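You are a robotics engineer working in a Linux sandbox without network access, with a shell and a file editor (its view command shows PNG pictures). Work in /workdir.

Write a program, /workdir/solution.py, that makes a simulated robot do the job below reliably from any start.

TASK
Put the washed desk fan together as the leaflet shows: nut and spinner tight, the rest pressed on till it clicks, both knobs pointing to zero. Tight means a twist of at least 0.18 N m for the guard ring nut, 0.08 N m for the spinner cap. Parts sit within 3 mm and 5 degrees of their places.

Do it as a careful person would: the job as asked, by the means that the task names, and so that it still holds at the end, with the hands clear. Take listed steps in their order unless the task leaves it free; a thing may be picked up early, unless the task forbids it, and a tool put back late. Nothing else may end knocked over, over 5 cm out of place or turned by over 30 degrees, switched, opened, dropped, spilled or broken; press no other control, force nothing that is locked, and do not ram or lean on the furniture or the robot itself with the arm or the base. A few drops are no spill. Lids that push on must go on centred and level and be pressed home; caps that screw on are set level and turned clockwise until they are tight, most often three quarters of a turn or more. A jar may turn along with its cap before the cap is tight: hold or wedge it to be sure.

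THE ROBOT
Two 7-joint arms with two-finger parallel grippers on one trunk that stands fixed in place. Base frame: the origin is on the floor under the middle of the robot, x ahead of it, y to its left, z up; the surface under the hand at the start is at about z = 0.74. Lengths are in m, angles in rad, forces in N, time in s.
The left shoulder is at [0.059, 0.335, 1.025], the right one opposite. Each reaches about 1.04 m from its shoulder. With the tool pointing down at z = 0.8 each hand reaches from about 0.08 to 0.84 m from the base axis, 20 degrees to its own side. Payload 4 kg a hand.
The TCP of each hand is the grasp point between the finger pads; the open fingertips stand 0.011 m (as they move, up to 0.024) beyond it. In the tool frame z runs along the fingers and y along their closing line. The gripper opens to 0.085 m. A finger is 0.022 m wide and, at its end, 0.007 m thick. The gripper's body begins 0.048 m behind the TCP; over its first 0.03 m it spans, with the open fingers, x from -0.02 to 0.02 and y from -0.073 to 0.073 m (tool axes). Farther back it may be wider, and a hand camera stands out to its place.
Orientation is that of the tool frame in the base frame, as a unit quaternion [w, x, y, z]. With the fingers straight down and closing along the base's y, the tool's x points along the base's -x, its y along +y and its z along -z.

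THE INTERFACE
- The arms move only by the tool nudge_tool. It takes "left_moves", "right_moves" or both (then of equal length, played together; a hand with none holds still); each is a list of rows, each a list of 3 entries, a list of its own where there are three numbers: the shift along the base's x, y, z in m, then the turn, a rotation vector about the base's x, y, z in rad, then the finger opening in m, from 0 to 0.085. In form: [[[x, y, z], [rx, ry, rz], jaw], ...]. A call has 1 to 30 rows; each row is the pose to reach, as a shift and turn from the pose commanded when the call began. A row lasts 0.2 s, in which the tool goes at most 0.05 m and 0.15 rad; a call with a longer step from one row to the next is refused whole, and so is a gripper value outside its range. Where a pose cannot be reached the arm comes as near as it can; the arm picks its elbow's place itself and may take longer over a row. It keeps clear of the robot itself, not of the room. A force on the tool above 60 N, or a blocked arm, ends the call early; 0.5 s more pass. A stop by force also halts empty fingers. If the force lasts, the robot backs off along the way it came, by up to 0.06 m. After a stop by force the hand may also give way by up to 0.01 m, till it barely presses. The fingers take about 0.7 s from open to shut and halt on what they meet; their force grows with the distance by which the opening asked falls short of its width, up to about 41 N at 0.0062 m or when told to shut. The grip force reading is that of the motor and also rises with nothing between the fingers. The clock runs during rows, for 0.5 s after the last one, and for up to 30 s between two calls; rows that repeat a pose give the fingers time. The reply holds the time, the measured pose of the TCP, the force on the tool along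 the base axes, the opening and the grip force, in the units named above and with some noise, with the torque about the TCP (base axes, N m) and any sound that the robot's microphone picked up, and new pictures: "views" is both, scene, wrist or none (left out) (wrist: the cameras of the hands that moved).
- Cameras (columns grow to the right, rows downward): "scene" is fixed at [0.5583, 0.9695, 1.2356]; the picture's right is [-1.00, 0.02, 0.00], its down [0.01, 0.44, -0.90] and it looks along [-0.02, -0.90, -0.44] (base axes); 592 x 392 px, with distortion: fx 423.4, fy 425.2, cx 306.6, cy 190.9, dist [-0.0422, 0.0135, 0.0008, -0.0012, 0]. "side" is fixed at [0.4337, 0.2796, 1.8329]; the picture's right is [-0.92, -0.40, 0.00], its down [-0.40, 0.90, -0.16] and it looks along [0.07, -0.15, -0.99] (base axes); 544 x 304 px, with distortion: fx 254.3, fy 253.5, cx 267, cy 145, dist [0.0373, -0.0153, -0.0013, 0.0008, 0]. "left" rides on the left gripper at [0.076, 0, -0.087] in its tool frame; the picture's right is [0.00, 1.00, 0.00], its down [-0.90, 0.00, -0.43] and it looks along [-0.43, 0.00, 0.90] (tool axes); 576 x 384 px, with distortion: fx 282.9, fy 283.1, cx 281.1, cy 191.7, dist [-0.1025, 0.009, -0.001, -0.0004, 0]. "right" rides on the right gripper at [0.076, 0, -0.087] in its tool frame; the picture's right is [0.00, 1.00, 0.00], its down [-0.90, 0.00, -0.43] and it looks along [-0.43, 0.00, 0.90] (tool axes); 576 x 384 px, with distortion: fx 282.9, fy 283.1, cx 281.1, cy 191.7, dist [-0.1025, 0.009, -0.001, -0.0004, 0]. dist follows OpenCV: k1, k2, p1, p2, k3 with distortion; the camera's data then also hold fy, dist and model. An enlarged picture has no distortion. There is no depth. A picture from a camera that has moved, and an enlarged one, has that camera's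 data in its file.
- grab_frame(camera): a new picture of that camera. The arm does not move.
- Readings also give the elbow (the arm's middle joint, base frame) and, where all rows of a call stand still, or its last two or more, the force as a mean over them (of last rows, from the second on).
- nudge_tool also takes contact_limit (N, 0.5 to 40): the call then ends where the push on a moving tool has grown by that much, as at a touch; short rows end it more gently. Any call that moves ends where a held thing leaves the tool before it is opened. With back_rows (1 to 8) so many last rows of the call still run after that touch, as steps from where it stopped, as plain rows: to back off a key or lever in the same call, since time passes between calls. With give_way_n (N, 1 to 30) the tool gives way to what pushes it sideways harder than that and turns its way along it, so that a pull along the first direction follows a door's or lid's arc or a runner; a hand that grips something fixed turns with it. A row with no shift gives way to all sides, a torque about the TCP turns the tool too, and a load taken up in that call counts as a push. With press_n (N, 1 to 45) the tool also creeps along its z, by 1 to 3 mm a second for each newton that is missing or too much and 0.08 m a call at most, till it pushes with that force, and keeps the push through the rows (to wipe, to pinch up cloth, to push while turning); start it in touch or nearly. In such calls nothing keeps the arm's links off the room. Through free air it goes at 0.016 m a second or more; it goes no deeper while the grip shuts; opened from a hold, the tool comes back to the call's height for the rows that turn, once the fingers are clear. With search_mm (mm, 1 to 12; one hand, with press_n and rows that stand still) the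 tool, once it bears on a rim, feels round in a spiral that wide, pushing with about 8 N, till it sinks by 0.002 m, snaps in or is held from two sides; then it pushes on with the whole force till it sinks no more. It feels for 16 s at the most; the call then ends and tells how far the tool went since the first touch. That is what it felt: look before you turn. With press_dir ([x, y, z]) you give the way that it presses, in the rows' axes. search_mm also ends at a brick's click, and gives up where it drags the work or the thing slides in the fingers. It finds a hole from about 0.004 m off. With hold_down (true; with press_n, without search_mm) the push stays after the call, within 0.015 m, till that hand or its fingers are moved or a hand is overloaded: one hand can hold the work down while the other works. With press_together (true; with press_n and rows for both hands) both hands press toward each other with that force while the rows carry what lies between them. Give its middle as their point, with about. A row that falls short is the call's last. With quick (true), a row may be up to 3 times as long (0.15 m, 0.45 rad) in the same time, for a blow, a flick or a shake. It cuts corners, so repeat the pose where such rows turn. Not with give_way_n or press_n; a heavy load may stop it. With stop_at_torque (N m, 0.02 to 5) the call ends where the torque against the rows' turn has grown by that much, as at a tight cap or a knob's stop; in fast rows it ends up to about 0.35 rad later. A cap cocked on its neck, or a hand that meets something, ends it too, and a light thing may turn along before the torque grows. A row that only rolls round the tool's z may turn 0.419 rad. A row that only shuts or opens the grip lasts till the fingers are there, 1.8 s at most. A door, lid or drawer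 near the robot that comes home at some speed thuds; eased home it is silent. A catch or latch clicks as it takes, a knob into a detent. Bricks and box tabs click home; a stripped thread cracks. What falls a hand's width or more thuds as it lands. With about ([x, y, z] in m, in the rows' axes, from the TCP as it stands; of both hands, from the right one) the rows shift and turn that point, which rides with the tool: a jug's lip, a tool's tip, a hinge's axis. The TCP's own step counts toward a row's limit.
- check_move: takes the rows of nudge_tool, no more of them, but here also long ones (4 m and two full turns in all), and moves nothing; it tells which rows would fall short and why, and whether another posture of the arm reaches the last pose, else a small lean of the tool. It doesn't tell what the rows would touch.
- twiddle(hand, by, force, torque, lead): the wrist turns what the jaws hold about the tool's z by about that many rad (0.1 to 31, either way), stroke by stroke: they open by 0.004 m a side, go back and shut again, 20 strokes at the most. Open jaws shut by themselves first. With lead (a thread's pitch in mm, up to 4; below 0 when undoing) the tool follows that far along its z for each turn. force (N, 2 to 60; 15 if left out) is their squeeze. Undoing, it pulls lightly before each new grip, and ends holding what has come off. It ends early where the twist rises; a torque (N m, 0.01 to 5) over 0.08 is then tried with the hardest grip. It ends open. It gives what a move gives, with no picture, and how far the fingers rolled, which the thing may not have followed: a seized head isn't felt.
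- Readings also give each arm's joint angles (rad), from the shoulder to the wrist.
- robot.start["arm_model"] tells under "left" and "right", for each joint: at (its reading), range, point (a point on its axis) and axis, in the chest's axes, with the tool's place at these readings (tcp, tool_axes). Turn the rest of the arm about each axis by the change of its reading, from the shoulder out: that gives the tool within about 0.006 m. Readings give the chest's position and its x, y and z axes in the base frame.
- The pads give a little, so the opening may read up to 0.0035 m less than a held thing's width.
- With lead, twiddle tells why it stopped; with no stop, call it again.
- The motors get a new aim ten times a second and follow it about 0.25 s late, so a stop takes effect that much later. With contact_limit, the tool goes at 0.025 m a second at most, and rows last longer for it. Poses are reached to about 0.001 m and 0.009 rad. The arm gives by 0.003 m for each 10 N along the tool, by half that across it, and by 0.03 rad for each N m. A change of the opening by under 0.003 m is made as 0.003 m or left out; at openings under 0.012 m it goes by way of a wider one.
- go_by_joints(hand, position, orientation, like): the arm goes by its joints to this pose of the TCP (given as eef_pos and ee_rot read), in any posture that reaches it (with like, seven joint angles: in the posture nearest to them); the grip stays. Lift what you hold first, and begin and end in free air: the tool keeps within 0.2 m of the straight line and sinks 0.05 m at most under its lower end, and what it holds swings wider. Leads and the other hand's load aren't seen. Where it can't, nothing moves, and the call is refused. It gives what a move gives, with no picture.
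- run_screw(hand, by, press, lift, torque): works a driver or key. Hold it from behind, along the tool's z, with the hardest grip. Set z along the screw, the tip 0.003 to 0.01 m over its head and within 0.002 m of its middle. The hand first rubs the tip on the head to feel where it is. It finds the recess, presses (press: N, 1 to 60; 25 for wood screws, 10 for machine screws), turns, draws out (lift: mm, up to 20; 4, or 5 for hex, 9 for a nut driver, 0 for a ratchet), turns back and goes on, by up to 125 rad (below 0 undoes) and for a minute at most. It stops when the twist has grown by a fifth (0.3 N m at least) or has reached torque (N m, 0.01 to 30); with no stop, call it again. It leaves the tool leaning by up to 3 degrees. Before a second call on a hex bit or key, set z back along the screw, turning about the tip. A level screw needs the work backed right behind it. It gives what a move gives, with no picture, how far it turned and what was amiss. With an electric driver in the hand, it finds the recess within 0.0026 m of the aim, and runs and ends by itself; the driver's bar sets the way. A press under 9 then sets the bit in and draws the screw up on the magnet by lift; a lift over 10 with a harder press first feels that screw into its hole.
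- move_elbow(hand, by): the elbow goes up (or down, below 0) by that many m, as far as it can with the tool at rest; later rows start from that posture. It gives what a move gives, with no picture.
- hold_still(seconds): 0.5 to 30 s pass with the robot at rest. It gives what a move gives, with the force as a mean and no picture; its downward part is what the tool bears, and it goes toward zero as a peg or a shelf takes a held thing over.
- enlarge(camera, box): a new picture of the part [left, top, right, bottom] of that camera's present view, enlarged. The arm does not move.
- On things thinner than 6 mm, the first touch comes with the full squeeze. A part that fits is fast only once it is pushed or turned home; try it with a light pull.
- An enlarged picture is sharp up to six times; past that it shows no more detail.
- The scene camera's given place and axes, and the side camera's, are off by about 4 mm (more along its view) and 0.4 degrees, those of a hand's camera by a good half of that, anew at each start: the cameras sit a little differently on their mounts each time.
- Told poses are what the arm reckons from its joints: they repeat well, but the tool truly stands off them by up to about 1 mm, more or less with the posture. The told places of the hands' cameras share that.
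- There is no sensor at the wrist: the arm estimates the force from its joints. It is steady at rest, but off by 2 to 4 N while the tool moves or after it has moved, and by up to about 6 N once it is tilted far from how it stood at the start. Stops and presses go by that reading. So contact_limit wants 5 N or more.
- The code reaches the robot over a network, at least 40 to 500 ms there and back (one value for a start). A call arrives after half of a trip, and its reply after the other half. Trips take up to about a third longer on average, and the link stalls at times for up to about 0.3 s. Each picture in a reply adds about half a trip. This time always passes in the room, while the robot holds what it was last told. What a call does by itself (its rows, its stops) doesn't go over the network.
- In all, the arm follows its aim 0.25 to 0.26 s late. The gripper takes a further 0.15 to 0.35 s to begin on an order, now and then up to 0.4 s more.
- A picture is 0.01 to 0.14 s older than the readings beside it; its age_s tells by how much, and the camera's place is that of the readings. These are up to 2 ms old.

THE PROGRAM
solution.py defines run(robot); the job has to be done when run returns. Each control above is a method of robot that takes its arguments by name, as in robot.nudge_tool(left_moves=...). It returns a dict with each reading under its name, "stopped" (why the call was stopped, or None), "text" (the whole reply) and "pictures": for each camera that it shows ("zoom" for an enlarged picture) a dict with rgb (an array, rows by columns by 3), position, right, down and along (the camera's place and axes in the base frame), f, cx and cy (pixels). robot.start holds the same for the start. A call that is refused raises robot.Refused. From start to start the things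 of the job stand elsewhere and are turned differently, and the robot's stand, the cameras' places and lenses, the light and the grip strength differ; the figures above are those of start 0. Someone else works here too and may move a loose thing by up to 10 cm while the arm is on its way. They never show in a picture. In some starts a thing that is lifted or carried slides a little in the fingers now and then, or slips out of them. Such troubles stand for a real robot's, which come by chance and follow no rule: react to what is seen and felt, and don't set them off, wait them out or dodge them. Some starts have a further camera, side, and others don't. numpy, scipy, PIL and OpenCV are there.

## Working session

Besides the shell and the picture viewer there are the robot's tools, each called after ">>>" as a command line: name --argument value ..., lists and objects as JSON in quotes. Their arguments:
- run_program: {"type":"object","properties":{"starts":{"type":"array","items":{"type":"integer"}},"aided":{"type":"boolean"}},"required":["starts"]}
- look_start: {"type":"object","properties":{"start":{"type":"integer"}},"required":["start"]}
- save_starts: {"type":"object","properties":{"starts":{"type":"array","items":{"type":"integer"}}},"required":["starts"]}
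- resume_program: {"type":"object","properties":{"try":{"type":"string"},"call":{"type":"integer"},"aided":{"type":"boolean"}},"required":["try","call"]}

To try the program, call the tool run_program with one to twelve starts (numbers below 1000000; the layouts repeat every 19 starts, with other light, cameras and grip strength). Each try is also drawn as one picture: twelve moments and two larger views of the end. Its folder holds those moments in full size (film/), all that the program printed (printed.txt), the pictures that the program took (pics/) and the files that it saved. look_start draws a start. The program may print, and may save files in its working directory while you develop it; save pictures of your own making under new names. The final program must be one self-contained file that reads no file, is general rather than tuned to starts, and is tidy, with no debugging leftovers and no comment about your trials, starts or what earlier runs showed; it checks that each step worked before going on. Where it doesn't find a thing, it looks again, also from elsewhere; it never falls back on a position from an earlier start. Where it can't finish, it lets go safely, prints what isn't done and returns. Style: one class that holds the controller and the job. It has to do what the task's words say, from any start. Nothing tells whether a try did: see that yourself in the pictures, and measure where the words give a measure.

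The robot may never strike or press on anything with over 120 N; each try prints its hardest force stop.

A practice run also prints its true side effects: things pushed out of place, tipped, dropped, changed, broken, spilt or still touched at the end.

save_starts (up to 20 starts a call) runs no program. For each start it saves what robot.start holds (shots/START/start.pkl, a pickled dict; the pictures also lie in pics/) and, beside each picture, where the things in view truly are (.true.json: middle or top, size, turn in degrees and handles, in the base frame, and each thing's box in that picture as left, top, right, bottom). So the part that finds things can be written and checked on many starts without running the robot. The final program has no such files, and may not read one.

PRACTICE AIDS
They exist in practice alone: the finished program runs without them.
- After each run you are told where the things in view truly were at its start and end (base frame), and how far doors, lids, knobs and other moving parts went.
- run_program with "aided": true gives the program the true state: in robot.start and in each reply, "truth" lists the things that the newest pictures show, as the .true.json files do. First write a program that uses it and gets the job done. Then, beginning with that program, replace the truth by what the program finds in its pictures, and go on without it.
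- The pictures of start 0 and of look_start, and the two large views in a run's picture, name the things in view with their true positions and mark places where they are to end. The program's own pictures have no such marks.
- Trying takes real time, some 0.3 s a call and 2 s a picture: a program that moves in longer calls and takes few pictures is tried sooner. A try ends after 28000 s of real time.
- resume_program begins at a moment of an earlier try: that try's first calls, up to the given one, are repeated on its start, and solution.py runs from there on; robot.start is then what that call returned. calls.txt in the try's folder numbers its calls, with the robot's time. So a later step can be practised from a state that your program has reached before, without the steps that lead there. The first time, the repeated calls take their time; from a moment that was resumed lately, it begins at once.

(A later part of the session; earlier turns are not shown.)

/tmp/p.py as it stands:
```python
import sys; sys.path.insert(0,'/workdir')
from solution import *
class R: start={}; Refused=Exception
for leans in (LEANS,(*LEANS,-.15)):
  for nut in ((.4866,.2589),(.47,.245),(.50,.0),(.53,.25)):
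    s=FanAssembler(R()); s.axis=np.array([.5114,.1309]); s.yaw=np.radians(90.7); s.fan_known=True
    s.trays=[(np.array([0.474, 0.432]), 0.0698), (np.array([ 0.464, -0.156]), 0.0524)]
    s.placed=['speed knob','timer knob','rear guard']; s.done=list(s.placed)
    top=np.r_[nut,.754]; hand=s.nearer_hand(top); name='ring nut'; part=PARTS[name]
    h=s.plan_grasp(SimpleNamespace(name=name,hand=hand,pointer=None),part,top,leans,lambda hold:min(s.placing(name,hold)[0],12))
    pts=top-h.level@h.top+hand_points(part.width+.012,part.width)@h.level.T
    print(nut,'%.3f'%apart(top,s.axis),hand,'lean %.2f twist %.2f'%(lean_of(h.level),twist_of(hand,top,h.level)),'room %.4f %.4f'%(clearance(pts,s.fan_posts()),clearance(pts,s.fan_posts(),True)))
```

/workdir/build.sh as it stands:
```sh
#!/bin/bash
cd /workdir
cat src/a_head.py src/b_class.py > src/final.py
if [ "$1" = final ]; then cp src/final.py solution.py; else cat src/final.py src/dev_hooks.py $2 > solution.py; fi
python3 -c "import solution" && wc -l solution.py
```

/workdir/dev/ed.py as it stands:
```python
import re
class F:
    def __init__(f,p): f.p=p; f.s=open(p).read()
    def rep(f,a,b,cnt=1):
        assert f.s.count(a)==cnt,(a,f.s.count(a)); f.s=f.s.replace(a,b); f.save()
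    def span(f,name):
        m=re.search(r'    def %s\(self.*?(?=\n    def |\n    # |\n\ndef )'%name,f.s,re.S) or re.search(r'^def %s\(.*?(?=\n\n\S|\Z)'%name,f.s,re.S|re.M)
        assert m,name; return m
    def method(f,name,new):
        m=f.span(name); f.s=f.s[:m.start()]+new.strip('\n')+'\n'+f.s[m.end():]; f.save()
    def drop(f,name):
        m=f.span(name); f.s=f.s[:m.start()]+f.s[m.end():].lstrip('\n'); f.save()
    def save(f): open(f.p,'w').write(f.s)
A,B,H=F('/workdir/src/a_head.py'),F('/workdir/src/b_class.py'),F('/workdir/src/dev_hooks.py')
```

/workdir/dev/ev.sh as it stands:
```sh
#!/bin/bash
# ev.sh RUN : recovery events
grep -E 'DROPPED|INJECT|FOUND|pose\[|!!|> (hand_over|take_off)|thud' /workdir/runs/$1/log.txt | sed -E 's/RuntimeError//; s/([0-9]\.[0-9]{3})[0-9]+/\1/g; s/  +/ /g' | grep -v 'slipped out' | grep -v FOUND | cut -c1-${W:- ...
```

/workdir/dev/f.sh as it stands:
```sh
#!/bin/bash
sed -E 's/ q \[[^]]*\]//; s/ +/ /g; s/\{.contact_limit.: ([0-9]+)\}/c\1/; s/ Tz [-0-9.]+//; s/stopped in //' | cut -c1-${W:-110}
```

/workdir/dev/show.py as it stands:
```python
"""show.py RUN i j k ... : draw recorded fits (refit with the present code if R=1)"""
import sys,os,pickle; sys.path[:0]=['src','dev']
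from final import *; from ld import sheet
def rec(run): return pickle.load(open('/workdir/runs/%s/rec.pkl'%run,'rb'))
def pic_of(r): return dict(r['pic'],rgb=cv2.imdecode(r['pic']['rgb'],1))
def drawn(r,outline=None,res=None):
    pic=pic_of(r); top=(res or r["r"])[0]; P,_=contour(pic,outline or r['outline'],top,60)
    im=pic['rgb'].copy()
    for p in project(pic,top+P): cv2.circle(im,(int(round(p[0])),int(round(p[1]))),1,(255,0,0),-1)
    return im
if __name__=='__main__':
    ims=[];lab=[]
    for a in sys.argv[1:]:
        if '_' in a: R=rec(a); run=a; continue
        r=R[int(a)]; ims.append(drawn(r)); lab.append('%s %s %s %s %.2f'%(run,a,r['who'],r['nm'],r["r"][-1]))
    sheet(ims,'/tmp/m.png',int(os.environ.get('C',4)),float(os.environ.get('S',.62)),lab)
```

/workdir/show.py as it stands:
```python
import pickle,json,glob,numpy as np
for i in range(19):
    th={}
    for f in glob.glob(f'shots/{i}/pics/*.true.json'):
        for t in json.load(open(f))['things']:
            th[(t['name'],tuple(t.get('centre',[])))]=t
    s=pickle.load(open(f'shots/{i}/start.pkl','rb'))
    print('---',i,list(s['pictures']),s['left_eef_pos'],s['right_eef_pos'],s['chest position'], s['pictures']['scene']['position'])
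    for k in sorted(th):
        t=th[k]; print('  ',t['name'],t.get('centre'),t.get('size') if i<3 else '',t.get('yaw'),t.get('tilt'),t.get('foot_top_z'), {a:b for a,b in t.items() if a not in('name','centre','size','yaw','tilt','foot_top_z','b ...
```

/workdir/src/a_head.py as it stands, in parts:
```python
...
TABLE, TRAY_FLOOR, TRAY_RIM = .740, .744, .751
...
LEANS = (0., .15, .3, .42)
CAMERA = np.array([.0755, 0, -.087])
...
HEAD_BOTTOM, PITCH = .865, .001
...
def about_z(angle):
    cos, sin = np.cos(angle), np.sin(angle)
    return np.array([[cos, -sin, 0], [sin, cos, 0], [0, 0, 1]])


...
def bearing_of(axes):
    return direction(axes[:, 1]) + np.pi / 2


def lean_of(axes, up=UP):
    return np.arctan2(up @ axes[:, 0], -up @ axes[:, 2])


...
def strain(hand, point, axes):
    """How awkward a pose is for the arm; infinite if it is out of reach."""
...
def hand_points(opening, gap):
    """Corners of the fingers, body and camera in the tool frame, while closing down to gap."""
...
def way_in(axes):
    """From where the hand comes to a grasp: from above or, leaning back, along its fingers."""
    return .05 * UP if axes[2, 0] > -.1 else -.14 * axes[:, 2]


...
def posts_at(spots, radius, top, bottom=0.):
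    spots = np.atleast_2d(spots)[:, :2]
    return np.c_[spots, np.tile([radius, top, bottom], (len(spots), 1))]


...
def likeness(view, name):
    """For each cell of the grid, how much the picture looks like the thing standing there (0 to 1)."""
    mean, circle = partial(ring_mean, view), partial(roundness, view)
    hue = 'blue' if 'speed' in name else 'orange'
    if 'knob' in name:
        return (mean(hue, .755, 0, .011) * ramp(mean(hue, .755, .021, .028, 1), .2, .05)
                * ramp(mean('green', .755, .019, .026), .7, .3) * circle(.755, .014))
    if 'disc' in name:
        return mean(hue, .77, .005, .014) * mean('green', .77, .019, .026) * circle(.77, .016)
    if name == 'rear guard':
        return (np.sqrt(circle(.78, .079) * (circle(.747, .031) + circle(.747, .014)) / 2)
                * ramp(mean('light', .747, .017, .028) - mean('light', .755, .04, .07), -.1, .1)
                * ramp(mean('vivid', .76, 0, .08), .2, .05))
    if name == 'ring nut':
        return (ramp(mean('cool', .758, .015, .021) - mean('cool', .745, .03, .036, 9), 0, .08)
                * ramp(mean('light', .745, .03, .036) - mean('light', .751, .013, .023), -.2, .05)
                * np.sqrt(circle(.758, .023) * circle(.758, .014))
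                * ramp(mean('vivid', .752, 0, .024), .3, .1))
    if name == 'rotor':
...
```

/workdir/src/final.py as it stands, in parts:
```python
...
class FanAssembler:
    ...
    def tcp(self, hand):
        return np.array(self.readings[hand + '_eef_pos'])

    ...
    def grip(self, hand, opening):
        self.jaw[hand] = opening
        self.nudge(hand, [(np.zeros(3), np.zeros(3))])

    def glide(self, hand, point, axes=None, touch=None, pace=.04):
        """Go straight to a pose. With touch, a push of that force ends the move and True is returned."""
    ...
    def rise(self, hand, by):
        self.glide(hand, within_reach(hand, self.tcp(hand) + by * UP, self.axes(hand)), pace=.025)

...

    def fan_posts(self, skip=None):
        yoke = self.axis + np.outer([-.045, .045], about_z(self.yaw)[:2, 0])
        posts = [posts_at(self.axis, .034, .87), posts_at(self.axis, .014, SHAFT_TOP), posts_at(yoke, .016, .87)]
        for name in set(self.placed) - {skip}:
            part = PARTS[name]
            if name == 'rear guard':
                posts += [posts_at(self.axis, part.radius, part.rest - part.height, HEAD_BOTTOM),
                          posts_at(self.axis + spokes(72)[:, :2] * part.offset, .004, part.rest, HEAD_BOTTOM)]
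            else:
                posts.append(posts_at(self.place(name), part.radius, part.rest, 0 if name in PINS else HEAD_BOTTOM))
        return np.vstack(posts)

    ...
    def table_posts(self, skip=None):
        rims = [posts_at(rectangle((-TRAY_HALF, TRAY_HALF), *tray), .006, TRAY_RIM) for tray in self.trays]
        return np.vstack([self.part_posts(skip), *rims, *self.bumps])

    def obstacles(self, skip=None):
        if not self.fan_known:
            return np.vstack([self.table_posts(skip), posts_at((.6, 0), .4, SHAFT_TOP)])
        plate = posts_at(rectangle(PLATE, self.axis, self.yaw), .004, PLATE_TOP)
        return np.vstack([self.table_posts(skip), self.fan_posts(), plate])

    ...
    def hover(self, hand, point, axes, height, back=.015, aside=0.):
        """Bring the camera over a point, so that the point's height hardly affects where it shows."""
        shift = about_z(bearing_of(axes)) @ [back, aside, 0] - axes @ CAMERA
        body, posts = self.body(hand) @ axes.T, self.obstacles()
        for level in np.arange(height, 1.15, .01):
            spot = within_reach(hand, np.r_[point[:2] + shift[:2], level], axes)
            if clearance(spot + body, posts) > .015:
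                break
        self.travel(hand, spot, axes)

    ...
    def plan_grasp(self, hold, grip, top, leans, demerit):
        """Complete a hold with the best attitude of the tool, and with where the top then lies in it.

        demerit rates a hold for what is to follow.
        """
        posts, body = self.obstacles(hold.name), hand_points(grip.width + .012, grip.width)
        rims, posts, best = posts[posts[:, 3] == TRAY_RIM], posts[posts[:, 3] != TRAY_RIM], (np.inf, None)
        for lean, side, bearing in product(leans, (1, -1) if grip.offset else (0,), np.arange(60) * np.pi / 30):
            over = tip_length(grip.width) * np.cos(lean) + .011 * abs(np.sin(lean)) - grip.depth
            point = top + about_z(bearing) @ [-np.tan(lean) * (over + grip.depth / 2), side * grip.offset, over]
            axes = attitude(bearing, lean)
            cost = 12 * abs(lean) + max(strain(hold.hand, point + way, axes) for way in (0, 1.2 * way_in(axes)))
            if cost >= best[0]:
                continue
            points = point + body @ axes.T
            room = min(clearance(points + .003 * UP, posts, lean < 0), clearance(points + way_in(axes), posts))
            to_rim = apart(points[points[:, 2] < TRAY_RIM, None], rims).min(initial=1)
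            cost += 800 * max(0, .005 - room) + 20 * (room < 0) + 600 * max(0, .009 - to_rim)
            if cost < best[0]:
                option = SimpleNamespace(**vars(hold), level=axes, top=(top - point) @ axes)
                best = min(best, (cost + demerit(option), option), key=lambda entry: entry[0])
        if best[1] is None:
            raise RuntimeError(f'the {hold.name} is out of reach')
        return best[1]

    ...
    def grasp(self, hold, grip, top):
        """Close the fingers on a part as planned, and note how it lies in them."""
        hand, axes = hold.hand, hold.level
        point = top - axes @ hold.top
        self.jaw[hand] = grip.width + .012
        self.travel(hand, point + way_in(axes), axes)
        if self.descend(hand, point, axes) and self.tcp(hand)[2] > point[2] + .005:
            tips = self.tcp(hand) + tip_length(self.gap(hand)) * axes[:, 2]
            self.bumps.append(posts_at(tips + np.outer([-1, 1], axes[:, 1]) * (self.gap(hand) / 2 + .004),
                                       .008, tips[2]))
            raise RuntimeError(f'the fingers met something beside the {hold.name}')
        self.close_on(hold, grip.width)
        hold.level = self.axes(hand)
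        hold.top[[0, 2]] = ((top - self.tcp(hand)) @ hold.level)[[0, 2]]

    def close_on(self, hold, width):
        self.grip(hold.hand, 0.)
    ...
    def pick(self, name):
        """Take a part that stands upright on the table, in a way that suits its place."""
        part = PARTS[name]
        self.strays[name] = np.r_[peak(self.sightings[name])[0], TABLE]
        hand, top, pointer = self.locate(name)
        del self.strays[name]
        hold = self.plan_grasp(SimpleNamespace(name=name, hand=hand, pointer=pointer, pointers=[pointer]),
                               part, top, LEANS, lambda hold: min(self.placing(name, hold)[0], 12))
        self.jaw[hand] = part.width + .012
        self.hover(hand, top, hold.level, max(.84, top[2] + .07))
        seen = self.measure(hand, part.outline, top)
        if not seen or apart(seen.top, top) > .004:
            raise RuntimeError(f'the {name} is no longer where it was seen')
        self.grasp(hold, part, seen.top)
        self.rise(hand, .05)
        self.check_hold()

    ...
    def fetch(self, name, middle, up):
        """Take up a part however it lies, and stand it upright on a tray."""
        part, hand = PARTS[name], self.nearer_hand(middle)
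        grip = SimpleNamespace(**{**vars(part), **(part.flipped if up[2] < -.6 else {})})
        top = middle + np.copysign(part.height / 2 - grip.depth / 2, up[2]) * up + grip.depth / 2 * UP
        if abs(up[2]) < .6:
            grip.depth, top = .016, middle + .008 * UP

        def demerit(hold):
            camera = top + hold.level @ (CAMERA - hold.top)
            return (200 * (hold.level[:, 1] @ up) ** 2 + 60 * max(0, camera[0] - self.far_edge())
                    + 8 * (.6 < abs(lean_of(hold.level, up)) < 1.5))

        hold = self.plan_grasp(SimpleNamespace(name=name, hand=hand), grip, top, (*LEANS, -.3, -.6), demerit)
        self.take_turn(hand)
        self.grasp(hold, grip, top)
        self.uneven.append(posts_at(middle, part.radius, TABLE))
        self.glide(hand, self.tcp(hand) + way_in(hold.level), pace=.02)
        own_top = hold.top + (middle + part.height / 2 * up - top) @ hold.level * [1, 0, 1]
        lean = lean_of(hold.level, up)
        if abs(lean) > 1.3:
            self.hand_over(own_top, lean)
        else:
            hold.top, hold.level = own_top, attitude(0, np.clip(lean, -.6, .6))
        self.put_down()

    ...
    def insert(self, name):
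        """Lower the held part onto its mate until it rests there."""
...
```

```bash
cd /workdir && python3 - <<'E'
import sys; sys.path.insert(0,'dev')
from ed import *
B.rep("""    def fan_posts(self, skip=None):
""","""    def fan_posts(self, skip=None, hollow=False):
        \"\"\"The fan as it stands; its rear guard is solid, or hollow for work inside it.\"\"\"
""")
B.rep("""            if name == 'rear guard':
                posts +=""","""            if name == 'rear guard' and hollow:
                posts +=""")
B.rep("def obstacles(self, skip=None):","def obstacles(self, skip=None, hollow=False):")
B.rep("self.table_posts(skip), self.fan_posts(), plate]","self.table_posts(skip), self.fan_posts(hollow=hollow), plate]")
B.rep("""        posts, body = self.obstacles(hold.name), hand_points(grip.width + .012, grip.width)
""","""        posts, body = self.obstacles(hold.name, top[2] > HEAD_BOTTOM), hand_points(grip.width + .012, grip.width)
""")
B.rep("""            cost = 12 * abs(lean) + max(strain(hold.hand, point + way, axes) for way in (0, 1.2 * way_in(axes)))
""","""            cost = max(strain(hold.hand, point + way, axes) for way in (0, 1.2 * way_in(axes)))
            cost += 12 * abs(lean) + 3 * (lean < 0)
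""")
B.rep('''"""Close the fingers on a part as planned, and note how it lies in them."""''','''"""Close the fingers on a part as planned, note how it lies in them, and lift it."""''')
B.rep("""        hold.top[[0, 2]] = ((top - self.tcp(hand)) @ hold.level)[[0, 2]]
""","""        hold.top[[0, 2]] = ((top - self.tcp(hand)) @ hold.level)[[0, 2]]
        self.glide(hand, self.tcp(hand) + way_in(axes), pace=.02)
""")
B.rep("""        self.grasp(hold, part, seen.top)
        self.rise(hand, .05)
""","""        self.grasp(hold, part, seen.top)
""")
B.rep("""        self.grasp(hold, grip, top)
        self.uneven.append(posts_at(middle, part.radius, TABLE))
        self.glide(hand, self.tcp(hand) + way_in(hold.level), pace=.02)
""","""        self.uneven.append(posts_at(middle, part.radius, TABLE))
        self.grasp(hold, grip, top)
""")
B.rep("part, top, LEANS, lambda hold","part, top, (*LEANS, -.15), lambda hold")
E
./build.sh; python3 /tmp/p.py
```

```text
1540 solution.py
(0.4866, 0.2589) 0.130 left lean 0.42 twist -0.15 room 0.0045 0.0045
(0.47, 0.245) 0.121 left lean 0.42 twist -2.10 room -0.0029 -0.0028
(0.5, 0.0) 0.131 left lean 0.42 twist 1.06 room 0.0055 0.0055
(0.53, 0.25) 0.121 left lean 0.42 twist -0.46 room -0.0047 -0.0027
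(0.4866, 0.2589) 0.130 left lean -0.15 twist 1.00 room -0.0029 0.0107
(0.47, 0.245) 0.121 left lean -0.15 twist 1.15 room -0.0139 0.0039
(0.5, 0.0) 0.131 left lean -0.15 twist -0.93 room 0.0069 0.0069
(0.53, 0.25) 0.121 left lean -0.15 twist 2.47 room -0.0094 0.0000
```

```bash
cd /workdir && python3 - <<'E'
import sys; sys.path.insert(0,'dev')
from ed import *
B.rep("""        shift = about_z(bearing_of(axes)) @ [back, aside, 0] - axes @ CAMERA
""","""        shift = about_z(bearing_of(axes)) @ [max(back, -.4 * lean_of(axes)), aside, 0] - axes @ CAMERA
""")
E
./build.sh
```

```text
1540 solution.py
```

>>> run_program --starts '[41,42,43,44,45,46,47,48,49,54]'

```text
start 41: the program ran to its end; ended at 1129 s after 483 calls; force stops 0; side effects: none; picture: runs/027_start41/film.png
truly, at the start (base frame, m): desk fan base middle [0.673, 0.01, 0.835], turned 103.0 degrees; rear fan guard middle [0.687, 0.293, 0.762], turned 179.0 degrees; fan rotor middle [0.545, -0.24, 0.758], turned -170.0 degrees; speed knob middle [0.491, 0.247, 0.752], turned 87.0 degrees; timer knob middle [0.687, 0.158, 0.752], turned 155.0 degrees; guard ring nut middle [0.577, 0.187, 0.751], turned -91.0 degrees; spinner cap middle [0.527, -0.387, 0.752], turned 139.0 degrees; front fan guard middle [0.671, -0.342, 0.771], turned -100.0 degrees; hub cover middle [0.507, 0.193, 0.753], turned -91.0 degrees; fan drying tray middle [0.623, 0.261, 0.745], turned -91.0 degrees; fan drying tray middle [0.616, -0.301, 0.745], turned -100.0 degrees
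truly, at the end (base frame, m): desk fan base middle [0.583, 0.006, 0.835], turned 99.0 degrees; rear fan guard middle [0.553, 0.001, 0.888], turned 145.0 degrees; fan rotor middle [0.553, 0.002, 0.906], turned -142.0 degrees; speed knob middle [0.652, -0.024, 0.779], turned 99.0 degrees; timer knob middle [0.64, 0.055, 0.779], turned 99.0 degrees; guard ring nut middle [0.553, 0.001, 0.88], turned -119.0 degrees; spinner cap middle [0.553, 0.001, 0.928], turned 115.0 degrees; front fan guard middle [0.553, 0.001, 0.928], turned -71.0 degrees; hub cover middle [0.553, 0.001, 0.957], turned -106.0 degrees; green toddler t-shirt middle [0.65, 0.569, 0.762], its own corners (two of the hem, then the upper outer ends) [[0.695, 0.513, 0.756], [0.664, 0.516, 0.741], [0.678, 0.573, 0.741], [0.546, 0.516, 0.741]], the middle of its top edge [0.634, 0.604, 0.744], 23% lying open; fan drying tray middle [0.616, -0.301, 0.745], turned -100.0 degrees; fan drying tray middle [0.623, 0.261, 0.745], turned -91.0 degrees
The fan is assembled.

start 42: the program ran to its end; ended at 1211 s after 474 calls; force stops 0; side effects: none; picture: runs/027_start42/film.png
truly, at the start (base frame, m): desk fan base middle [0.604, 0.082, 0.835], turned -89.0 degrees; rear fan guard middle [0.633, 0.421, 0.762], turned -178.0 degrees; fan rotor middle [0.503, -0.154, 0.758], turned -162.0 degrees; speed knob middle [0.438, 0.372, 0.752], turned -2.0 degrees; timer knob middle [0.548, 0.215, 0.748], turned 87.0 degrees; guard ring nut middle [0.529, 0.31, 0.751], turned -88.0 degrees; spinner cap middle [0.473, -0.313, 0.752], turned -108.0 degrees; front fan guard middle [0.642, -0.237, 0.771], turned -92.0 degrees; hub cover middle [0.509, 0.484, 0.753], turned 105.0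 degrees; fan drying tray middle [0.572, 0.386, 0.745], turned -88.0 degrees; fan drying tray middle [0.582, -0.204, 0.745], turned -92.0 degrees
truly, at the end (base frame, m): desk fan base middle [0.605, 0.082, 0.835], turned -93.0 degrees; rear fan guard middle [0.634, 0.081, 0.888], turned 150.0 degrees; fan rotor middle [0.635, 0.08, 0.906], turned -149.0 degrees; speed knob middle [0.543, 0.125, 0.779], turned -93.0 degrees; timer knob middle [0.539, 0.045, 0.779], turned -93.0 degrees; guard ring nut middle [0.635, 0.081, 0.88], turned -115.0 degrees; spinner cap middle [0.635, 0.081, 0.928], turned -162.0 degrees; front fan guard middle [0.634, 0.081, 0.928], turned -63.0 degrees; hub cover middle [0.634, 0.081, 0.957], turned 61.0 degrees; fan drying tray middle [0.572, 0.386, 0.745], turned -88.0 degrees; green toddler t-shirt middle [0.6, 0.669, 0.762], its own corners (two of the hem, then the upper outer ends) [[0.645, 0.613, 0.756], [0.614, 0.616, 0.741], [0.629, 0.673, 0.741], [0.496, 0.616, 0.741]], the middle of its top edge [0.584, 0.704, 0.744], 23% lying open; fan drying tray middle [0.582, -0.204, 0.745], turned -92.0 degrees
The fan is assembled.

start 43: the program ran to its end; ended at 1008 s after 489 calls; force stops 0; side effects: none; picture: runs/027_start43/film.png
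truly, at the start (base frame, m): desk fan base middle [0.588, -0.043, 0.835], turned -84.0 degrees; rear fan guard middle [0.635, 0.313, 0.762], turned 180.0 degrees; fan rotor middle [0.496, -0.23, 0.758], turned -160.0 degrees; speed knob middle [0.503, 0.375, 0.752], turned -111.0 degrees; timer knob middle [0.671, 0.09, 0.748], turned 91.0 degrees; guard ring nut middle [0.554, 0.187, 0.751], turned -137.0 degrees; spinner cap middle [0.443, -0.389, 0.752], turned -174.0 degrees; front fan guard middle [0.638, -0.308, 0.771], turned -90.0 degrees; hub cover middle [0.457, 0.21, 0.753], turned -90.0 degrees; fan drying tray middle [0.572, 0.28, 0.745], turned -90.0 degrees; fan drying tray middle [0.577, -0.277, 0.745], turned -90.0 degrees
truly, at the end (base frame, m): desk fan base middle [0.594, -0.038, 0.835], turned -89.0 degrees; rear fan guard middle [0.625, -0.037, 0.888], turned 161.0 degrees; fan rotor middle [0.624, -0.037, 0.906], turned -149.0 degrees; speed knob middle [0.529, 0.001, 0.779], turned -89.0 degrees; timer knob middle [0.531, -0.079, 0.779], turned -90.0 degrees; guard ring nut middle [0.624, -0.037, 0.88], turned -122.0 degrees; spinner cap middle [0.624, -0.037, 0.928], turned -136.0 degrees; front fan guard middle [0.625, -0.037, 0.928], turned -65.0 degrees; hub cover middle [0.625, -0.037, 0.957], turned -108.0 degrees; green toddler t-shirt middle [0.6, 0.569, 0.762], its own corners (two of the hem, then the upper outer ends) [[0.645, 0.513, 0.756], [0.614, 0.516, 0.741], [0.628, 0.573, 0.741], [0.496, 0.516, 0.741]], the middle of its top edge [0.584, 0.604, 0.744], 23% lying open; fan drying tray middle [0.578, -0.288, 0.745], turned -88.0 degrees; fan drying tray middle [0.572, 0.28, 0.745], turned -90.0 degrees
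Trouble: the fingers did not close on the spinner.
The fan is assembled.

start 44: the program ran to its end; ended at 1156 s after 481 calls; force stops 0; side effects: none; picture: runs/027_start44/film.png
truly, at the start (base frame, m): desk fan base middle [0.586, 0.151, 0.835], turned 100.0 degrees; rear fan guard middle [0.59, 0.452, 0.762], turned -179.0 degrees; fan rotor middle [0.434, -0.098, 0.758], turned -158.0 degrees; speed knob middle [0.406, 0.523, 0.752], turned -163.0 degrees; timer knob middle [0.567, 0.309, 0.752], turned 169.0 degrees; guard ring nut middle [0.483, 0.343, 0.751], turned -89.0 degrees; spinner cap middle [0.647, -0.033, 0.752], turned -89.0 degrees; front fan guard middle [0.577, -0.172, 0.771], turned -88.0 degrees; hub cover middle [0.396, 0.34, 0.753], turned -100.0 degrees; fan drying tray middle [0.527, 0.419, 0.745], turned -89.0 degrees; fan drying tray middle [0.515, -0.143, 0.745], turned -88.0 degrees
truly, at the end (base frame, m): desk fan base middle [0.583, 0.147, 0.835], turned 92.0 degrees; rear fan guard middle [0.554, 0.146, 0.888], turned 144.0 degrees; fan rotor middle [0.553, 0.146, 0.906], turned -147.0 degrees; speed knob middle [0.649, 0.109, 0.779], turned 92.0 degrees; timer knob middle [0.646, 0.189, 0.779], turned 92.0 degrees; guard ring nut middle [0.553, 0.146, 0.88], turned -139.0 degrees; spinner cap middle [0.553, 0.146, 0.928], turned -133.0 degrees; front fan guard middle [0.554, 0.146, 0.928], turned -59.0 degrees; hub cover middle [0.554, 0.146, 0.957], turned -128.0 degrees; fan drying tray middle [0.527, 0.419, 0.745], turned -89.0 degrees; green toddler t-shirt middle [0.55, 0.719, 0.762], its own corners (two of the hem, then the upper outer ends) [[0.596, 0.663, 0.756], [0.564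, 0.666, 0.741], [0.579, 0.723, 0.741], [0.446, 0.666, 0.741]], the middle of its top edge [0.534, 0.754, 0.744], 23% lying open
The fan is assembled.

start 45: the program ran to its end; ended at 1212 s after 502 calls; force stops 0; side effects: none; picture: runs/027_start45/film.png
truly, at the start (base frame, m): desk fan base middle [0.646, -0.004, 0.835], turned 39.0 degrees; rear fan guard middle [0.637, 0.351, 0.762], turned 177.0 degrees; fan rotor middle [0.493, -0.255, 0.758], turned -156.0 degrees; speed knob middle [0.481, 0.396, 0.752], turned -151.0 degrees; timer knob middle [0.599, 0.213, 0.752], turned 152.0 degrees; guard ring nut middle [0.531, 0.219, 0.751], turned -89.0 degrees; spinner cap middle [0.471, -0.374, 0.752], turned -86.0 degrees; front fan guard middle [0.639, -0.324, 0.771], turned -86.0 degrees; hub cover middle [0.438, 0.291, 0.753], turned 94.0 degrees; fan drying tray middle [0.576, -0.297, 0.745], turned -86.0 degrees; fan drying tray middle [0.575, 0.294, 0.745], turned -89.0 degrees
truly, at the end (base frame, m): desk fan base middle [0.582, 0.015, 0.835], turned 36.0 degrees; rear fan guard middle [0.565, 0.04, 0.888], turned 147.0 degrees; fan rotor middle [0.564, 0.04, 0.906], turned -123.0 degrees; speed knob middle [0.587, -0.06, 0.779], turned 36.0 degrees; timer knob middle [0.652, -0.013, 0.779], turned 36.0 degrees; guard ring nut middle [0.565, 0.04, 0.88], turned -109.0 degrees; spinner cap middle [0.565, 0.04, 0.928], turned -39.0 degrees; front fan guard middle [0.565, 0.04, 0.928], turned -58.0 degrees; hub cover middle [0.565, 0.04, 0.957], turned 66.0 degrees; green toddler t-shirt middle [0.599, 0.57, 0.762], its own corners (two of the hem, then the upper outer ends) [[0.645, 0.514, 0.756], [0.613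, 0.517, 0.741], [0.628, 0.573, 0.741], [0.496, 0.516, 0.741]], the middle of its top edge [0.584, 0.604, 0.744], 23% lying open; fan drying tray middle [0.576, -0.297, 0.745], turned -86.0 degrees; fan drying tray middle [0.575, 0.294, 0.745], turned -89.0 degrees
truly, parts that move: red gift box right front ear turns from 90 (shut) to 0 (open) degrees: -0 at the start, -0 to -0 on the way, -0 at the end; red gift box front wall turns from 90 (shut) to 0 (open) degrees: 0 at the start, 0 to 0 on the way, 0 at the end; red gift box right inner wall turns from 90 (shut) to 0 (open) degrees: 0 at the start, 0 to 0 on the way, 0 at the end
The fan is assembled.

start 46: the program ran to its end; ended at 1082 s after 453 calls; force stops 0; side effects: none; picture: runs/027_start46/film.png
truly, at the start (base frame, m): desk fan base middle [0.541, 0.031, 0.835], turned -94.0 degrees; rear fan guard middle [0.558, 0.387, 0.762], turned 91.0 degrees; fan rotor middle [0.455, -0.18, 0.758], turned -163.0 degrees; speed knob middle [0.41, 0.406, 0.752], turned 47.0 degrees; timer knob middle [0.509, 0.278, 0.752], turned -85.0 degrees; guard ring nut middle [0.593, 0.243, 0.751], turned 11.0 degrees; spinner cap middle [0.418, -0.296, 0.752], turned -93.0 degrees; front fan guard middle [0.591, -0.267, 0.771], turned -93.0 degrees; hub cover middle [0.414, 0.231, 0.753], turned 87.0 degrees; fan drying tray middle [0.532, -0.232, 0.745], turned -93.0 degrees; fan drying tray middle [0.522, 0.33, 0.745], turned -90.0 degrees
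truly, at the end (base frame, m): desk fan base middle [0.542, 0.032, 0.835], turned -96.0 degrees; rear fan guard middle [0.572, 0.029, 0.888], turned 48.0 degrees; fan rotor middle [0.572, 0.029, 0.906], turned -149.0 degrees; speed knob middle [0.482, 0.078, 0.779], turned -95.0 degrees; timer knob middle [0.474, -0.002, 0.779], turned -96.0 degrees; guard ring nut middle [0.572, 0.029, 0.88], turned 33.0 degrees; spinner cap middle [0.572, 0.029, 0.928], turned -61.0 degrees; front fan guard middle [0.572, 0.029, 0.928], turned -65.0 degrees; hub cover middle [0.572, 0.029, 0.957], turned 73.0 degrees; fan drying tray middle [0.522, 0.33, 0.745], turned -90.0 degrees; green toddler t-shirt middle [0.55, 0.619, 0.762], its own corners (two of the hem, then the upper outer ends) [[0.595, 0.563, 0.756], [0.564, 0.566, 0.741], [0.579, 0.623, 0.741], [0.446, 0.566, 0.741]], the middle of its top edge [0.534, 0.654, 0.744], 23% lying open; fan drying tray middle [0.532, -0.232, 0.745], turned -93.0 degrees
The fan is assembled.

start 47: the program ran to its end; ended at 943 s after 446 calls; force stops 0; side effects: none; picture: runs/027_start47/film.png
truly, at the start (base frame, m): desk fan base middle [0.515, -0.078, 0.835], turned -73.0 degrees; rear fan guard middle [0.537, 0.267, 0.762], turned 178.0 degrees; fan rotor middle [0.396, -0.295, 0.758], turned -161.0 degrees; speed knob middle [0.385, 0.314, 0.752], turned -67.0 degrees; timer knob middle [0.561, 0.155, 0.752], turned 91.0 degrees; guard ring nut middle [0.465, 0.075, 0.747], turned 50.0 degrees; spinner cap middle [0.359, -0.454, 0.752], turned -58.0 degrees; front fan guard middle [0.535, -0.378, 0.771], turned -91.0 degrees; hub cover middle [0.349, 0.136, 0.753], turned -178.0 degrees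; fan drying tray middle [0.475, -0.345, 0.745], turned -91.0 degrees; fan drying tray middle [0.473, 0.236, 0.745], turned -92.0 degrees
truly, at the end (base frame, m): desk fan base middle [0.516, -0.078, 0.835], turned -75.0 degrees; rear fan guard middle [0.545, -0.071, 0.888], turned 147.0 degrees; fan rotor middle [0.545, -0.07, 0.906], turned -129.0 degrees; speed knob middle [0.444, -0.056, 0.779], turned -75.0 degrees; timer knob middle [0.464, -0.133, 0.779], turned -75.0 degrees; guard ring nut middle [0.545, -0.07, 0.88], turned 111.0 degrees; spinner cap middle [0.545, -0.07, 0.928], turned 60.0 degrees; front fan guard middle [0.545, -0.071, 0.928], turned -62.0 degrees; hub cover middle [0.545, -0.071, 0.957], turned -178.0 degrees; green toddler t-shirt middle [0.5, 0.519, 0.762], its own corners (two of the hem, then the upper outer ends) [[0.545, 0.463, 0.756], [0.513, 0.466, 0.741], [0.528, 0.523, 0.741], [0.396, 0.466, 0.741]], the middle of its top edge [0.484, 0.554, 0.744], 23% lying open; fan drying tray middle [0.475, -0.345, 0.745], turned -91.0 degrees; fan drying tray middle [0.473, 0.236, 0.745], turned -92.0 degrees
The fan is assembled.

start 48: the program ran to its end; ended at 1006 s after 486 calls; force stops 0; side effects: none; picture: runs/027_start48/film.png
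truly, at the start (base frame, m): desk fan base middle [0.601, 0.031, 0.835], turned 91.0 degrees; rear fan guard middle [0.632, 0.369, 0.762], turned 178.0 degrees; fan rotor middle [0.494, -0.206, 0.758], turned -164.0 degrees; speed knob middle [0.516, 0.418, 0.752], turned -67.0 degrees; timer knob middle [0.512, 0.25, 0.752], turned 73.0 degrees; guard ring nut middle [0.53, 0.165, 0.747], turned 178.0 degrees; spinner cap middle [0.495, -0.35, 0.752], turned -145.0 degrees; front fan guard middle [0.63, -0.294, 0.771], turned -94.0 degrees; hub cover middle [0.45, 0.307, 0.753], turned -9.0 degrees; fan drying tray middle [0.571, -0.259, 0.745], turned -94.0 degrees; fan drying tray middle [0.568, 0.338, 0.745], turned -92.0 degrees
truly, at the end (base frame, m): desk fan base middle [0.6, 0.03, 0.835], turned 87.0 degrees; rear fan guard middle [0.57, 0.031, 0.888], turned 148.0 degrees; fan rotor middle [0.57, 0.031, 0.906], turned -149.0 degrees; speed knob middle [0.662, -0.013, 0.779], turned 88.0 degrees; timer knob middle [0.666, 0.067, 0.779], turned 87.0 degrees; guard ring nut middle [0.57, 0.031, 0.88], turned 59.0 degrees; spinner cap middle [0.57, 0.031, 0.928], turned -39.0 degrees; front fan guard middle [0.57, 0.031, 0.928], turned -64.0 degrees; hub cover middle [0.57, 0.031, 0.957], turned -37.0 degrees; fan drying tray middle [0.568, 0.338, 0.745], turned -92.0 degrees; green toddler t-shirt middle [0.599, 0.62, 0.762], its own corners (two of the hem, then the upper outer ends) [[0.645, 0.564, 0.756], [0.613, 0.567, 0.741], [0.628, 0.623, 0.741], [0.496, 0.566, 0.741]], the middle of its top edge [0.584, 0.654, 0.744], 23% lying open; fan drying tray middle [0.571, -0.259, 0.745], turned -94.0 degrees
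Trouble: the fingers did not close on the front guard.
The fan is assembled.

start 49: the program ran to its end; ended at 1296 s after 563 calls; force stops 0; side effects: none; picture: runs/027_start49/film.png
truly, at the start (base frame, m): desk fan base middle [0.586, -0.024, 0.835], turned -90.0 degrees; rear fan guard middle [0.592, 0.247, 0.762], turned 174.0 degrees; fan rotor middle [0.481, -0.266, 0.758], turned 178.0 degrees; speed knob middle [0.389, 0.246, 0.752], turned 101.0 degrees; timer knob middle [0.513, 0.133, 0.752], turned 139.0 degrees; guard ring nut middle [0.603, 0.111, 0.751], turned -26.0 degrees; spinner cap middle [0.427, -0.397, 0.752], turned 155.0 degrees; front fan guard middle [0.583, -0.391, 0.771], turned -112.0 degrees; hub cover middle [0.391, 0.129, 0.753], turned -17.0 degrees; fan drying tray middle [0.526, 0.221, 0.745], turned -96.0 degrees; fan drying tray middle [0.537, -0.34, 0.745], turned -112.0 degrees; desk fan leaflet middle [0.878, 0.024, 0.873], turned -93.0 degrees
truly, at the end (base frame, m): desk fan base middle [0.587, -0.023, 0.835], turned -92.0 degrees; rear fan guard middle [0.618, -0.025, 0.888], turned 128.0 degrees; fan rotor middle [0.617, -0.025, 0.906], turned -168.0 degrees; speed knob middle [0.525, 0.02, 0.779], turned -93.0 degrees; timer knob middle [0.522, -0.06, 0.779], turned -92.0 degrees; guard ring nut middle [0.617, -0.024, 0.88], turned -148.0 degrees; spinner cap middle [0.617, -0.024, 0.928], turned 145.0 degrees; front fan guard middle [0.618, -0.025, 0.928], turned -78.0 degrees; hub cover middle [0.618, -0.025, 0.957], turned -18.0 degrees; green toddler t-shirt middle [0.55, 0.519, 0.762], its own corners (two of the hem, then the upper outer ends) [[0.595, 0.463, 0.756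], [0.563, 0.466, 0.741], [0.578, 0.523, 0.741], [0.446, 0.466, 0.741]], the middle of its top edge [0.534, 0.554, 0.744], 23% lying open; fan drying tray middle [0.537, -0.34, 0.745], turned -112.0 degrees; fan drying tray middle [0.526, 0.221, 0.745], turned -96.0 degrees
Trouble: the ring nut does not lie in the fingers as it should.
Trouble: the front guard slipped out of the fingers.
The fan is assembled.

start 54: the program ran to its end; ended at 1024 s after 486 calls; force stops 0; side effects: none; picture: runs/027_start54/film.png
truly, at the start (base frame, m): desk fan base middle [0.542, 0.13, 0.835], turned 91.0 degrees; rear fan guard middle [0.533, 0.472, 0.762], turned -176.0 degrees; fan rotor middle [0.379, -0.11, 0.758], turned -156.0 degrees; speed knob middle [0.338, 0.469, 0.752], turned -164.0 degrees; timer knob middle [0.507, 0.336, 0.752], turned 135.0 degrees; guard ring nut middle [0.487, 0.258, 0.747], turned -109.0 degrees; spinner cap middle [0.516, -0.065, 0.752], turned -35.0 degrees; front fan guard middle [0.525, -0.18, 0.771], turned -86.0 degrees; hub cover middle [0.362, 0.384, 0.753], turned 88.0 degrees; fan drying tray middle [0.472, 0.434, 0.745], turned -86.0 degrees; fan drying tray middle [0.462, -0.153, 0.745], turned -86.0 degrees; desk fan leaflet middle [0.826, 0.238, 0.873], turned -109.0 degrees
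truly, at the end (base frame, m): desk fan base middle [0.541, 0.128, 0.835], turned 87.0 degrees; rear fan guard middle [0.511, 0.129, 0.888], turned 136.0 degrees; fan rotor middle [0.511, 0.13, 0.906], turned -142.0 degrees; speed knob middle [0.602, 0.084, 0.779], turned 86.0 degrees; timer knob middle [0.607, 0.164, 0.779], turned 87.0 degrees; guard ring nut middle [0.511, 0.13, 0.88], turned 164.0 degrees; spinner cap middle [0.511, 0.13, 0.928], turned -59.0 degrees; front fan guard middle [0.511, 0.129, 0.928], turned -58.0 degrees; hub cover middle [0.511, 0.129, 0.957], turned 59.0 degrees; fan drying tray middle [0.472, 0.434, 0.745], turned -86.0 degrees; green toddler t-shirt middle [0.5, 0.719, 0.762], its own corners (two of the hem, then the upper outer ends) [[0.546, 0.663, 0.756], [0.514, 0.666, 0.741], [0.529, 0.723, 0.741], [0.396, 0.666, 0.741]], the middle of its top edge [0.484, 0.754, 0.744], 23% lying open
The fan is assembled.
```

```bash
cd /workdir && cat runs/02[47]_*/log.txt | grep '\*\*\*' | sed -E 's/^.*\*\*\* //; s/[0-9]+\.[0-9]+/N/g' | sort | uniq -c | sort -rn | cut -c1-200 | head -20; for d in runs/027_*; do echo $d; grep "'torque'" $d/log.txt | sed -E "s/^.* Tz /Tz /; s/ gap.*'torque': / T/; s/'fingers rolled': //" | grep STOP | cut -c1-170; done
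```

```text
     80 heard: snap
runs/027_start41
Tz -0.02 T0.2} {4.259, 'strokes': 4} STOP the twist at the wrist rose to the torque asked for
Tz 0.05 T0.125} {7.679, 'strokes': 5} STOP the twist at the wrist rose to the torque asked for
runs/027_start42
Tz 0.02 T0.2} {4.712, 'strokes': 4} STOP the twist at the wrist rose to the torque asked for
Tz -0.04 T0.125} {7.679, 'strokes': 5} STOP the twist at the wrist rose to the torque asked for
runs/027_start43
Tz -0.17 T0.2} {4.538, 'strokes': 4} STOP the twist at the wrist rose to the torque asked for
Tz 0.0 T0.125} {7.697, 'strokes': 5} STOP the twist at the wrist rose to the torque asked for
runs/027_start44
Tz -0.01 T0.2} {4.433, 'strokes': 4} STOP the twist at the wrist rose to the torque asked for
Tz -0.14 T0.125} {7.592, 'strokes': 5} STOP the twist at the wrist rose to the torque asked for
Tz 0.06 T0.125} {0.035, 'strokes': 2} STOP the twist at the wrist rose to the torque asked for
runs/027_start45
Tz 0.03 T0.2} {4.451, 'strokes': 4} STOP the twist at the wrist rose to the torque asked for
Tz -0.18 T0.125} {7.679, 'strokes': 5} STOP the twist at the wrist rose to the torque asked for
runs/027_start46
Tz 0.32 T0.2} {4.433, 'strokes': 4} STOP the twist at the wrist rose to the torque asked for
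Tz 0.12 T0.125} {7.243, 'strokes': 5} STOP the twist at the wrist rose to the torque asked for
runs/027_start47
Tz 0.06 T0.2} {4.712, 'strokes': 4} STOP the twist at the wrist rose to the torque asked for
Tz -0.06 T0.125} {7.592, 'strokes': 5} STOP the twist at the wrist rose to the torque asked for
runs/027_start48
Tz -0.1 T0.2} {4.555, 'strokes': 4} STOP the twist at the wrist rose to the torque asked for
Tz 0.02 T0.125} {7.697, 'strokes': 5} STOP the twist at the wrist rose to the torque asked for
runs/027_start49
Tz -0.04 T0.2} {4.538, 'strokes': 4} STOP the twist at the wrist rose to the torque asked for
Tz 0.02 T0.125} {7.679, 'strokes': 5} STOP the twist at the wrist rose to the torque asked for
runs/027_start54
Tz -0.08 T0.2} {4.346, 'strokes': 4} STOP the twist at the wrist rose to the torque asked for
Tz 0.07 T0.125} {7.697, 'strokes': 5} STOP the twist at the wrist rose to the torque asked for
```

```bash
cd /workdir && for r in 43 48 49; do echo == $r; dev/ev.sh 027_start$r; done; grep -h 'plan lean' runs/027_start54/log.txt | cut -c1-90; grep -B14 '!!' runs/027_start49/log.txt | W=120 dev/f.sh
```

```text
== 43
 669.0 #329 !! pick ('the fingers did not close on the spinner')
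== 48
 855.5 #382 !! pick ('the fingers did not close on the front guard')
== 49
 442.8 #241 !! check_hold ('the ring nut does not lie in the fingers as it should')
 507.6 #266 pose[46] guess [0.54 0.18 0.752] -> [0.541 0.179 0.750] tilt 0 share 0.95
1120.5 #465 pose[75] guess [ 0.582 -0.392 0.784] -> [ 0.583 -0.391 0.770] tilt 1 share 0.93
 151.0 #90   plan lean 0.00 twist -0.56 top [0.     0.     0.0111]
 245.4 #146   plan lean 0.00 twist 1.35 top [0.     0.     0.0111]
 349.2 #204   plan lean 0.00 twist -0.19 top [-0.     -0.0785  0.0136]
 398.8 #237   plan lean -0.15 twist 0.90 top [-0.0008 -0.      0.0127]
 706.5 #318   plan lean 0.00 twist -0.08 top [0.     0.     0.0141]
 744.5 #348   plan lean 0.00 twist 0.73 top [0.     0.     0.0111]
 898.5 #397   plan lean 0.00 twist 0.00 top [0.     0.     0.0131]
 967.7 #445   plan lean 0.00 twist -0.07 top [0.     0.     0.0122]
 433.9 #234 . left [0.6085 0.1348 0.9091] F [0.1, 0.6, 0.2] gap 0.0445 
 433.9 #234 > check_hold
 433.9 #235 fit[42] check_hold ring nut [0.608 0.1315 0.8957] d [ 0. -0.3 -1.2] share 0.85
 433.9 #235 hold [-0.0013 0. 0.0125] lean -0.148
 433.9 #235 > sight_place ring nut
 435.8 #236 . left [0.6082 0.1343 0.9745] F [-0.6, -1.9, 0.1] gap 0.0445 
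 437.9 #237 . left [ 0.6044 -0.0509 0.9736] F [-2.6, 0.1, 0.8] gap 0.0445 
 437.9 #238 fit[43] sight_place boss [ 0.6158 -0.026 0.884 ] d [-0.8 -0.7 -4. ] share 0.62
 437.9 #238 axis [ 0.6165 -0.0247] yaw -90.2
 437.9 #238 > insert ring nut
 439.7 #239 . left [ 0.6184 -0.0225 0.9725] F [0.3, 0.1, -0.7] gap 0.0445 
 442.8 #240 . left [ 0.6177 -0.0217 0.9258] F [0.7, 1.3, -0.1] gap 0.0445 c10 
 442.8 #240 > check_hold
 442.8 #241 fit[44] check_hold ring nut [ 0.6155 -0.0271 0.916 ] d [-0.9 -2.5 2.4] share 0.50
 442.8 #241 !! check_hold RuntimeError('the ring nut does not lie in the fingers as it should')
--
1059.4 #435 . right [ 0.5276 -0.3847 0.9796] F [0.0, -2.1, -0.7] gap 0.0852 
1059.4 #437 fit[72] locate front guard [ 0.5833 -0.3916 0.7959] d [-0.7 0.4 -3.1] share 0.99
1059.4 #437 > plan_grasp
1059.4 #437 plan lean 0.00 twist 0.01 top [0. 0. 0.0131]
1062.3 #438 . right [ 0.5231 -0.3858 0.9804] F [-0.1, -1.5, -0.3] gap 0.0605 
1064.1 #439 . right [ 0.5232 -0.3848 0.868 ] F [-0.8, -2.3, -0.4] gap 0.0605 
1064.1 #440 fit[73] pick front guard [ 0.5832 -0.3914 0.7968] d [-0.1 0.2 -2.2] share 1.00
1066.0 #441 . right [ 0.5835 -0.3914 0.8685] F [-2.7, -1.3, -0.3] gap 0.0605 
1067.4 #442 . right [ 0.5832 -0.3915 0.8616] F [-0.6, -1.0, 0.4] gap 0.0605 
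1070.3 #443 . right [ 0.5832 -0.3919 0.8183] F [-0.8, -0.3, 0.9] gap 0.0605 c10 
1071.6 #444 . right [ 0.5834 -0.3915 0.8155] F [0.6, 0.2, -1.1] gap 0.0605 c10 
1073.0 #445 . right [ 0.5832 -0.3917 0.8126] F [0.7, -1.1, 0.4] gap 0.0605 c10 
1075.0 #446 . right [ 0.5831 -0.3911 0.812 ] F [0.2, -2.5, -0.7] gap 0.0464 
1076.5 #447 . right [ 0.5834 -0.3912 0.8622] F [-1.6, -3.2, -1.8] gap 0.0216 STOP row 5 (right hand): the held thing lef
1076.5 #447 !! pick RuntimeError('the front guard slipped out of the fingers')
```

```bash
cd /workdir && python3 dev/show.py 027_start49 42 43 44; grep -E 'sight_place boss|check_hold ring|proud' runs/027_start54/log.txt runs/027_start47/log.txt runs/027_start48/log.txt | cut -d: -f2- | W=120 dev/f.sh | grep -B1 -A2 'ring nut' ; grep -c 'lean -0.15' runs/027*/log.txt | tr '\n' ' '
```

```text
 381.1 #225 proud -1.0 off [-0.3 0.1]
 420.2 #248 fit[42] check_hold ring nut [0.5033 0.2715 0.8928] d [ 0.2 -0.2 0.3] share 0.82
 424.9 #251 fit[43] sight_place boss [0.511 0.1298 0.8843] d [-2.4 1.7 -3.7] share 0.62
 429.2 #254 fit[44] check_hold ring nut [0.5119 0.1297 0.9141] d [-0.2 0. -0.6] share 0.81
 434.5 #258 proud -0.0 off [ 0.4 -0.2]
 735.4 #339 proud 0.2 off [-0.3 -0.2]
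--
 317.9 #200 proud -0.1 off [ 0.1 -0.4]
 346.9 #221 fit[42] check_hold ring nut [0.4643 0.0751 0.8033] d [-0.4 0.6 -0.8] share 0.90
 352.1 #224 fit[43] sight_place boss [ 0.5435 -0.07 0.8902] d [0.3 0.4 2.2] share 0.76
 356.7 #227 fit[44] check_hold ring nut [ 0.5425 -0.0696 0.9133] d [-0.9 -0.1 -0.4] share 0.83
 362.2 #231 proud -0.2 off [0.6 0.4]
 660.7 #312 proud -0.7 off [ 0.2 -0.2]
--
 335.1 #207 proud -0.6 off [ 0.4 -0.2]
 363.6 #227 fit[42] check_hold ring nut [0.5292 0.1653 0.8037] d [-0.2 0.1 0.3] share 0.94
 369.4 #230 fit[43] sight_place boss [0.5709 0.0301 0.8902] d [ 0.7 -0.1 2.2] share 0.89
 374.0 #233 fit[44] check_hold ring nut [0.5718 0.0294 0.9142] d [ 0.6 -0.4 0.2] share 0.82
 379.4 #237 proud -0.6 off [-0.5 0.5]
 674.4 #316 proud -0.1 off [-0.1 0.2]
runs/027_start41/log.txt:0 runs/027_start42/log.txt:0 runs/027_start43/log.txt:0 runs/027_start44/log.txt:0 runs/027_start45/log.txt:0 runs/027_start46/log.txt:0 runs/027_start47/log.txt:0 runs/027_start48/log.txt:0 runs/027_start49/log.txt:1 runs/027_start54/log.txt:1 
```

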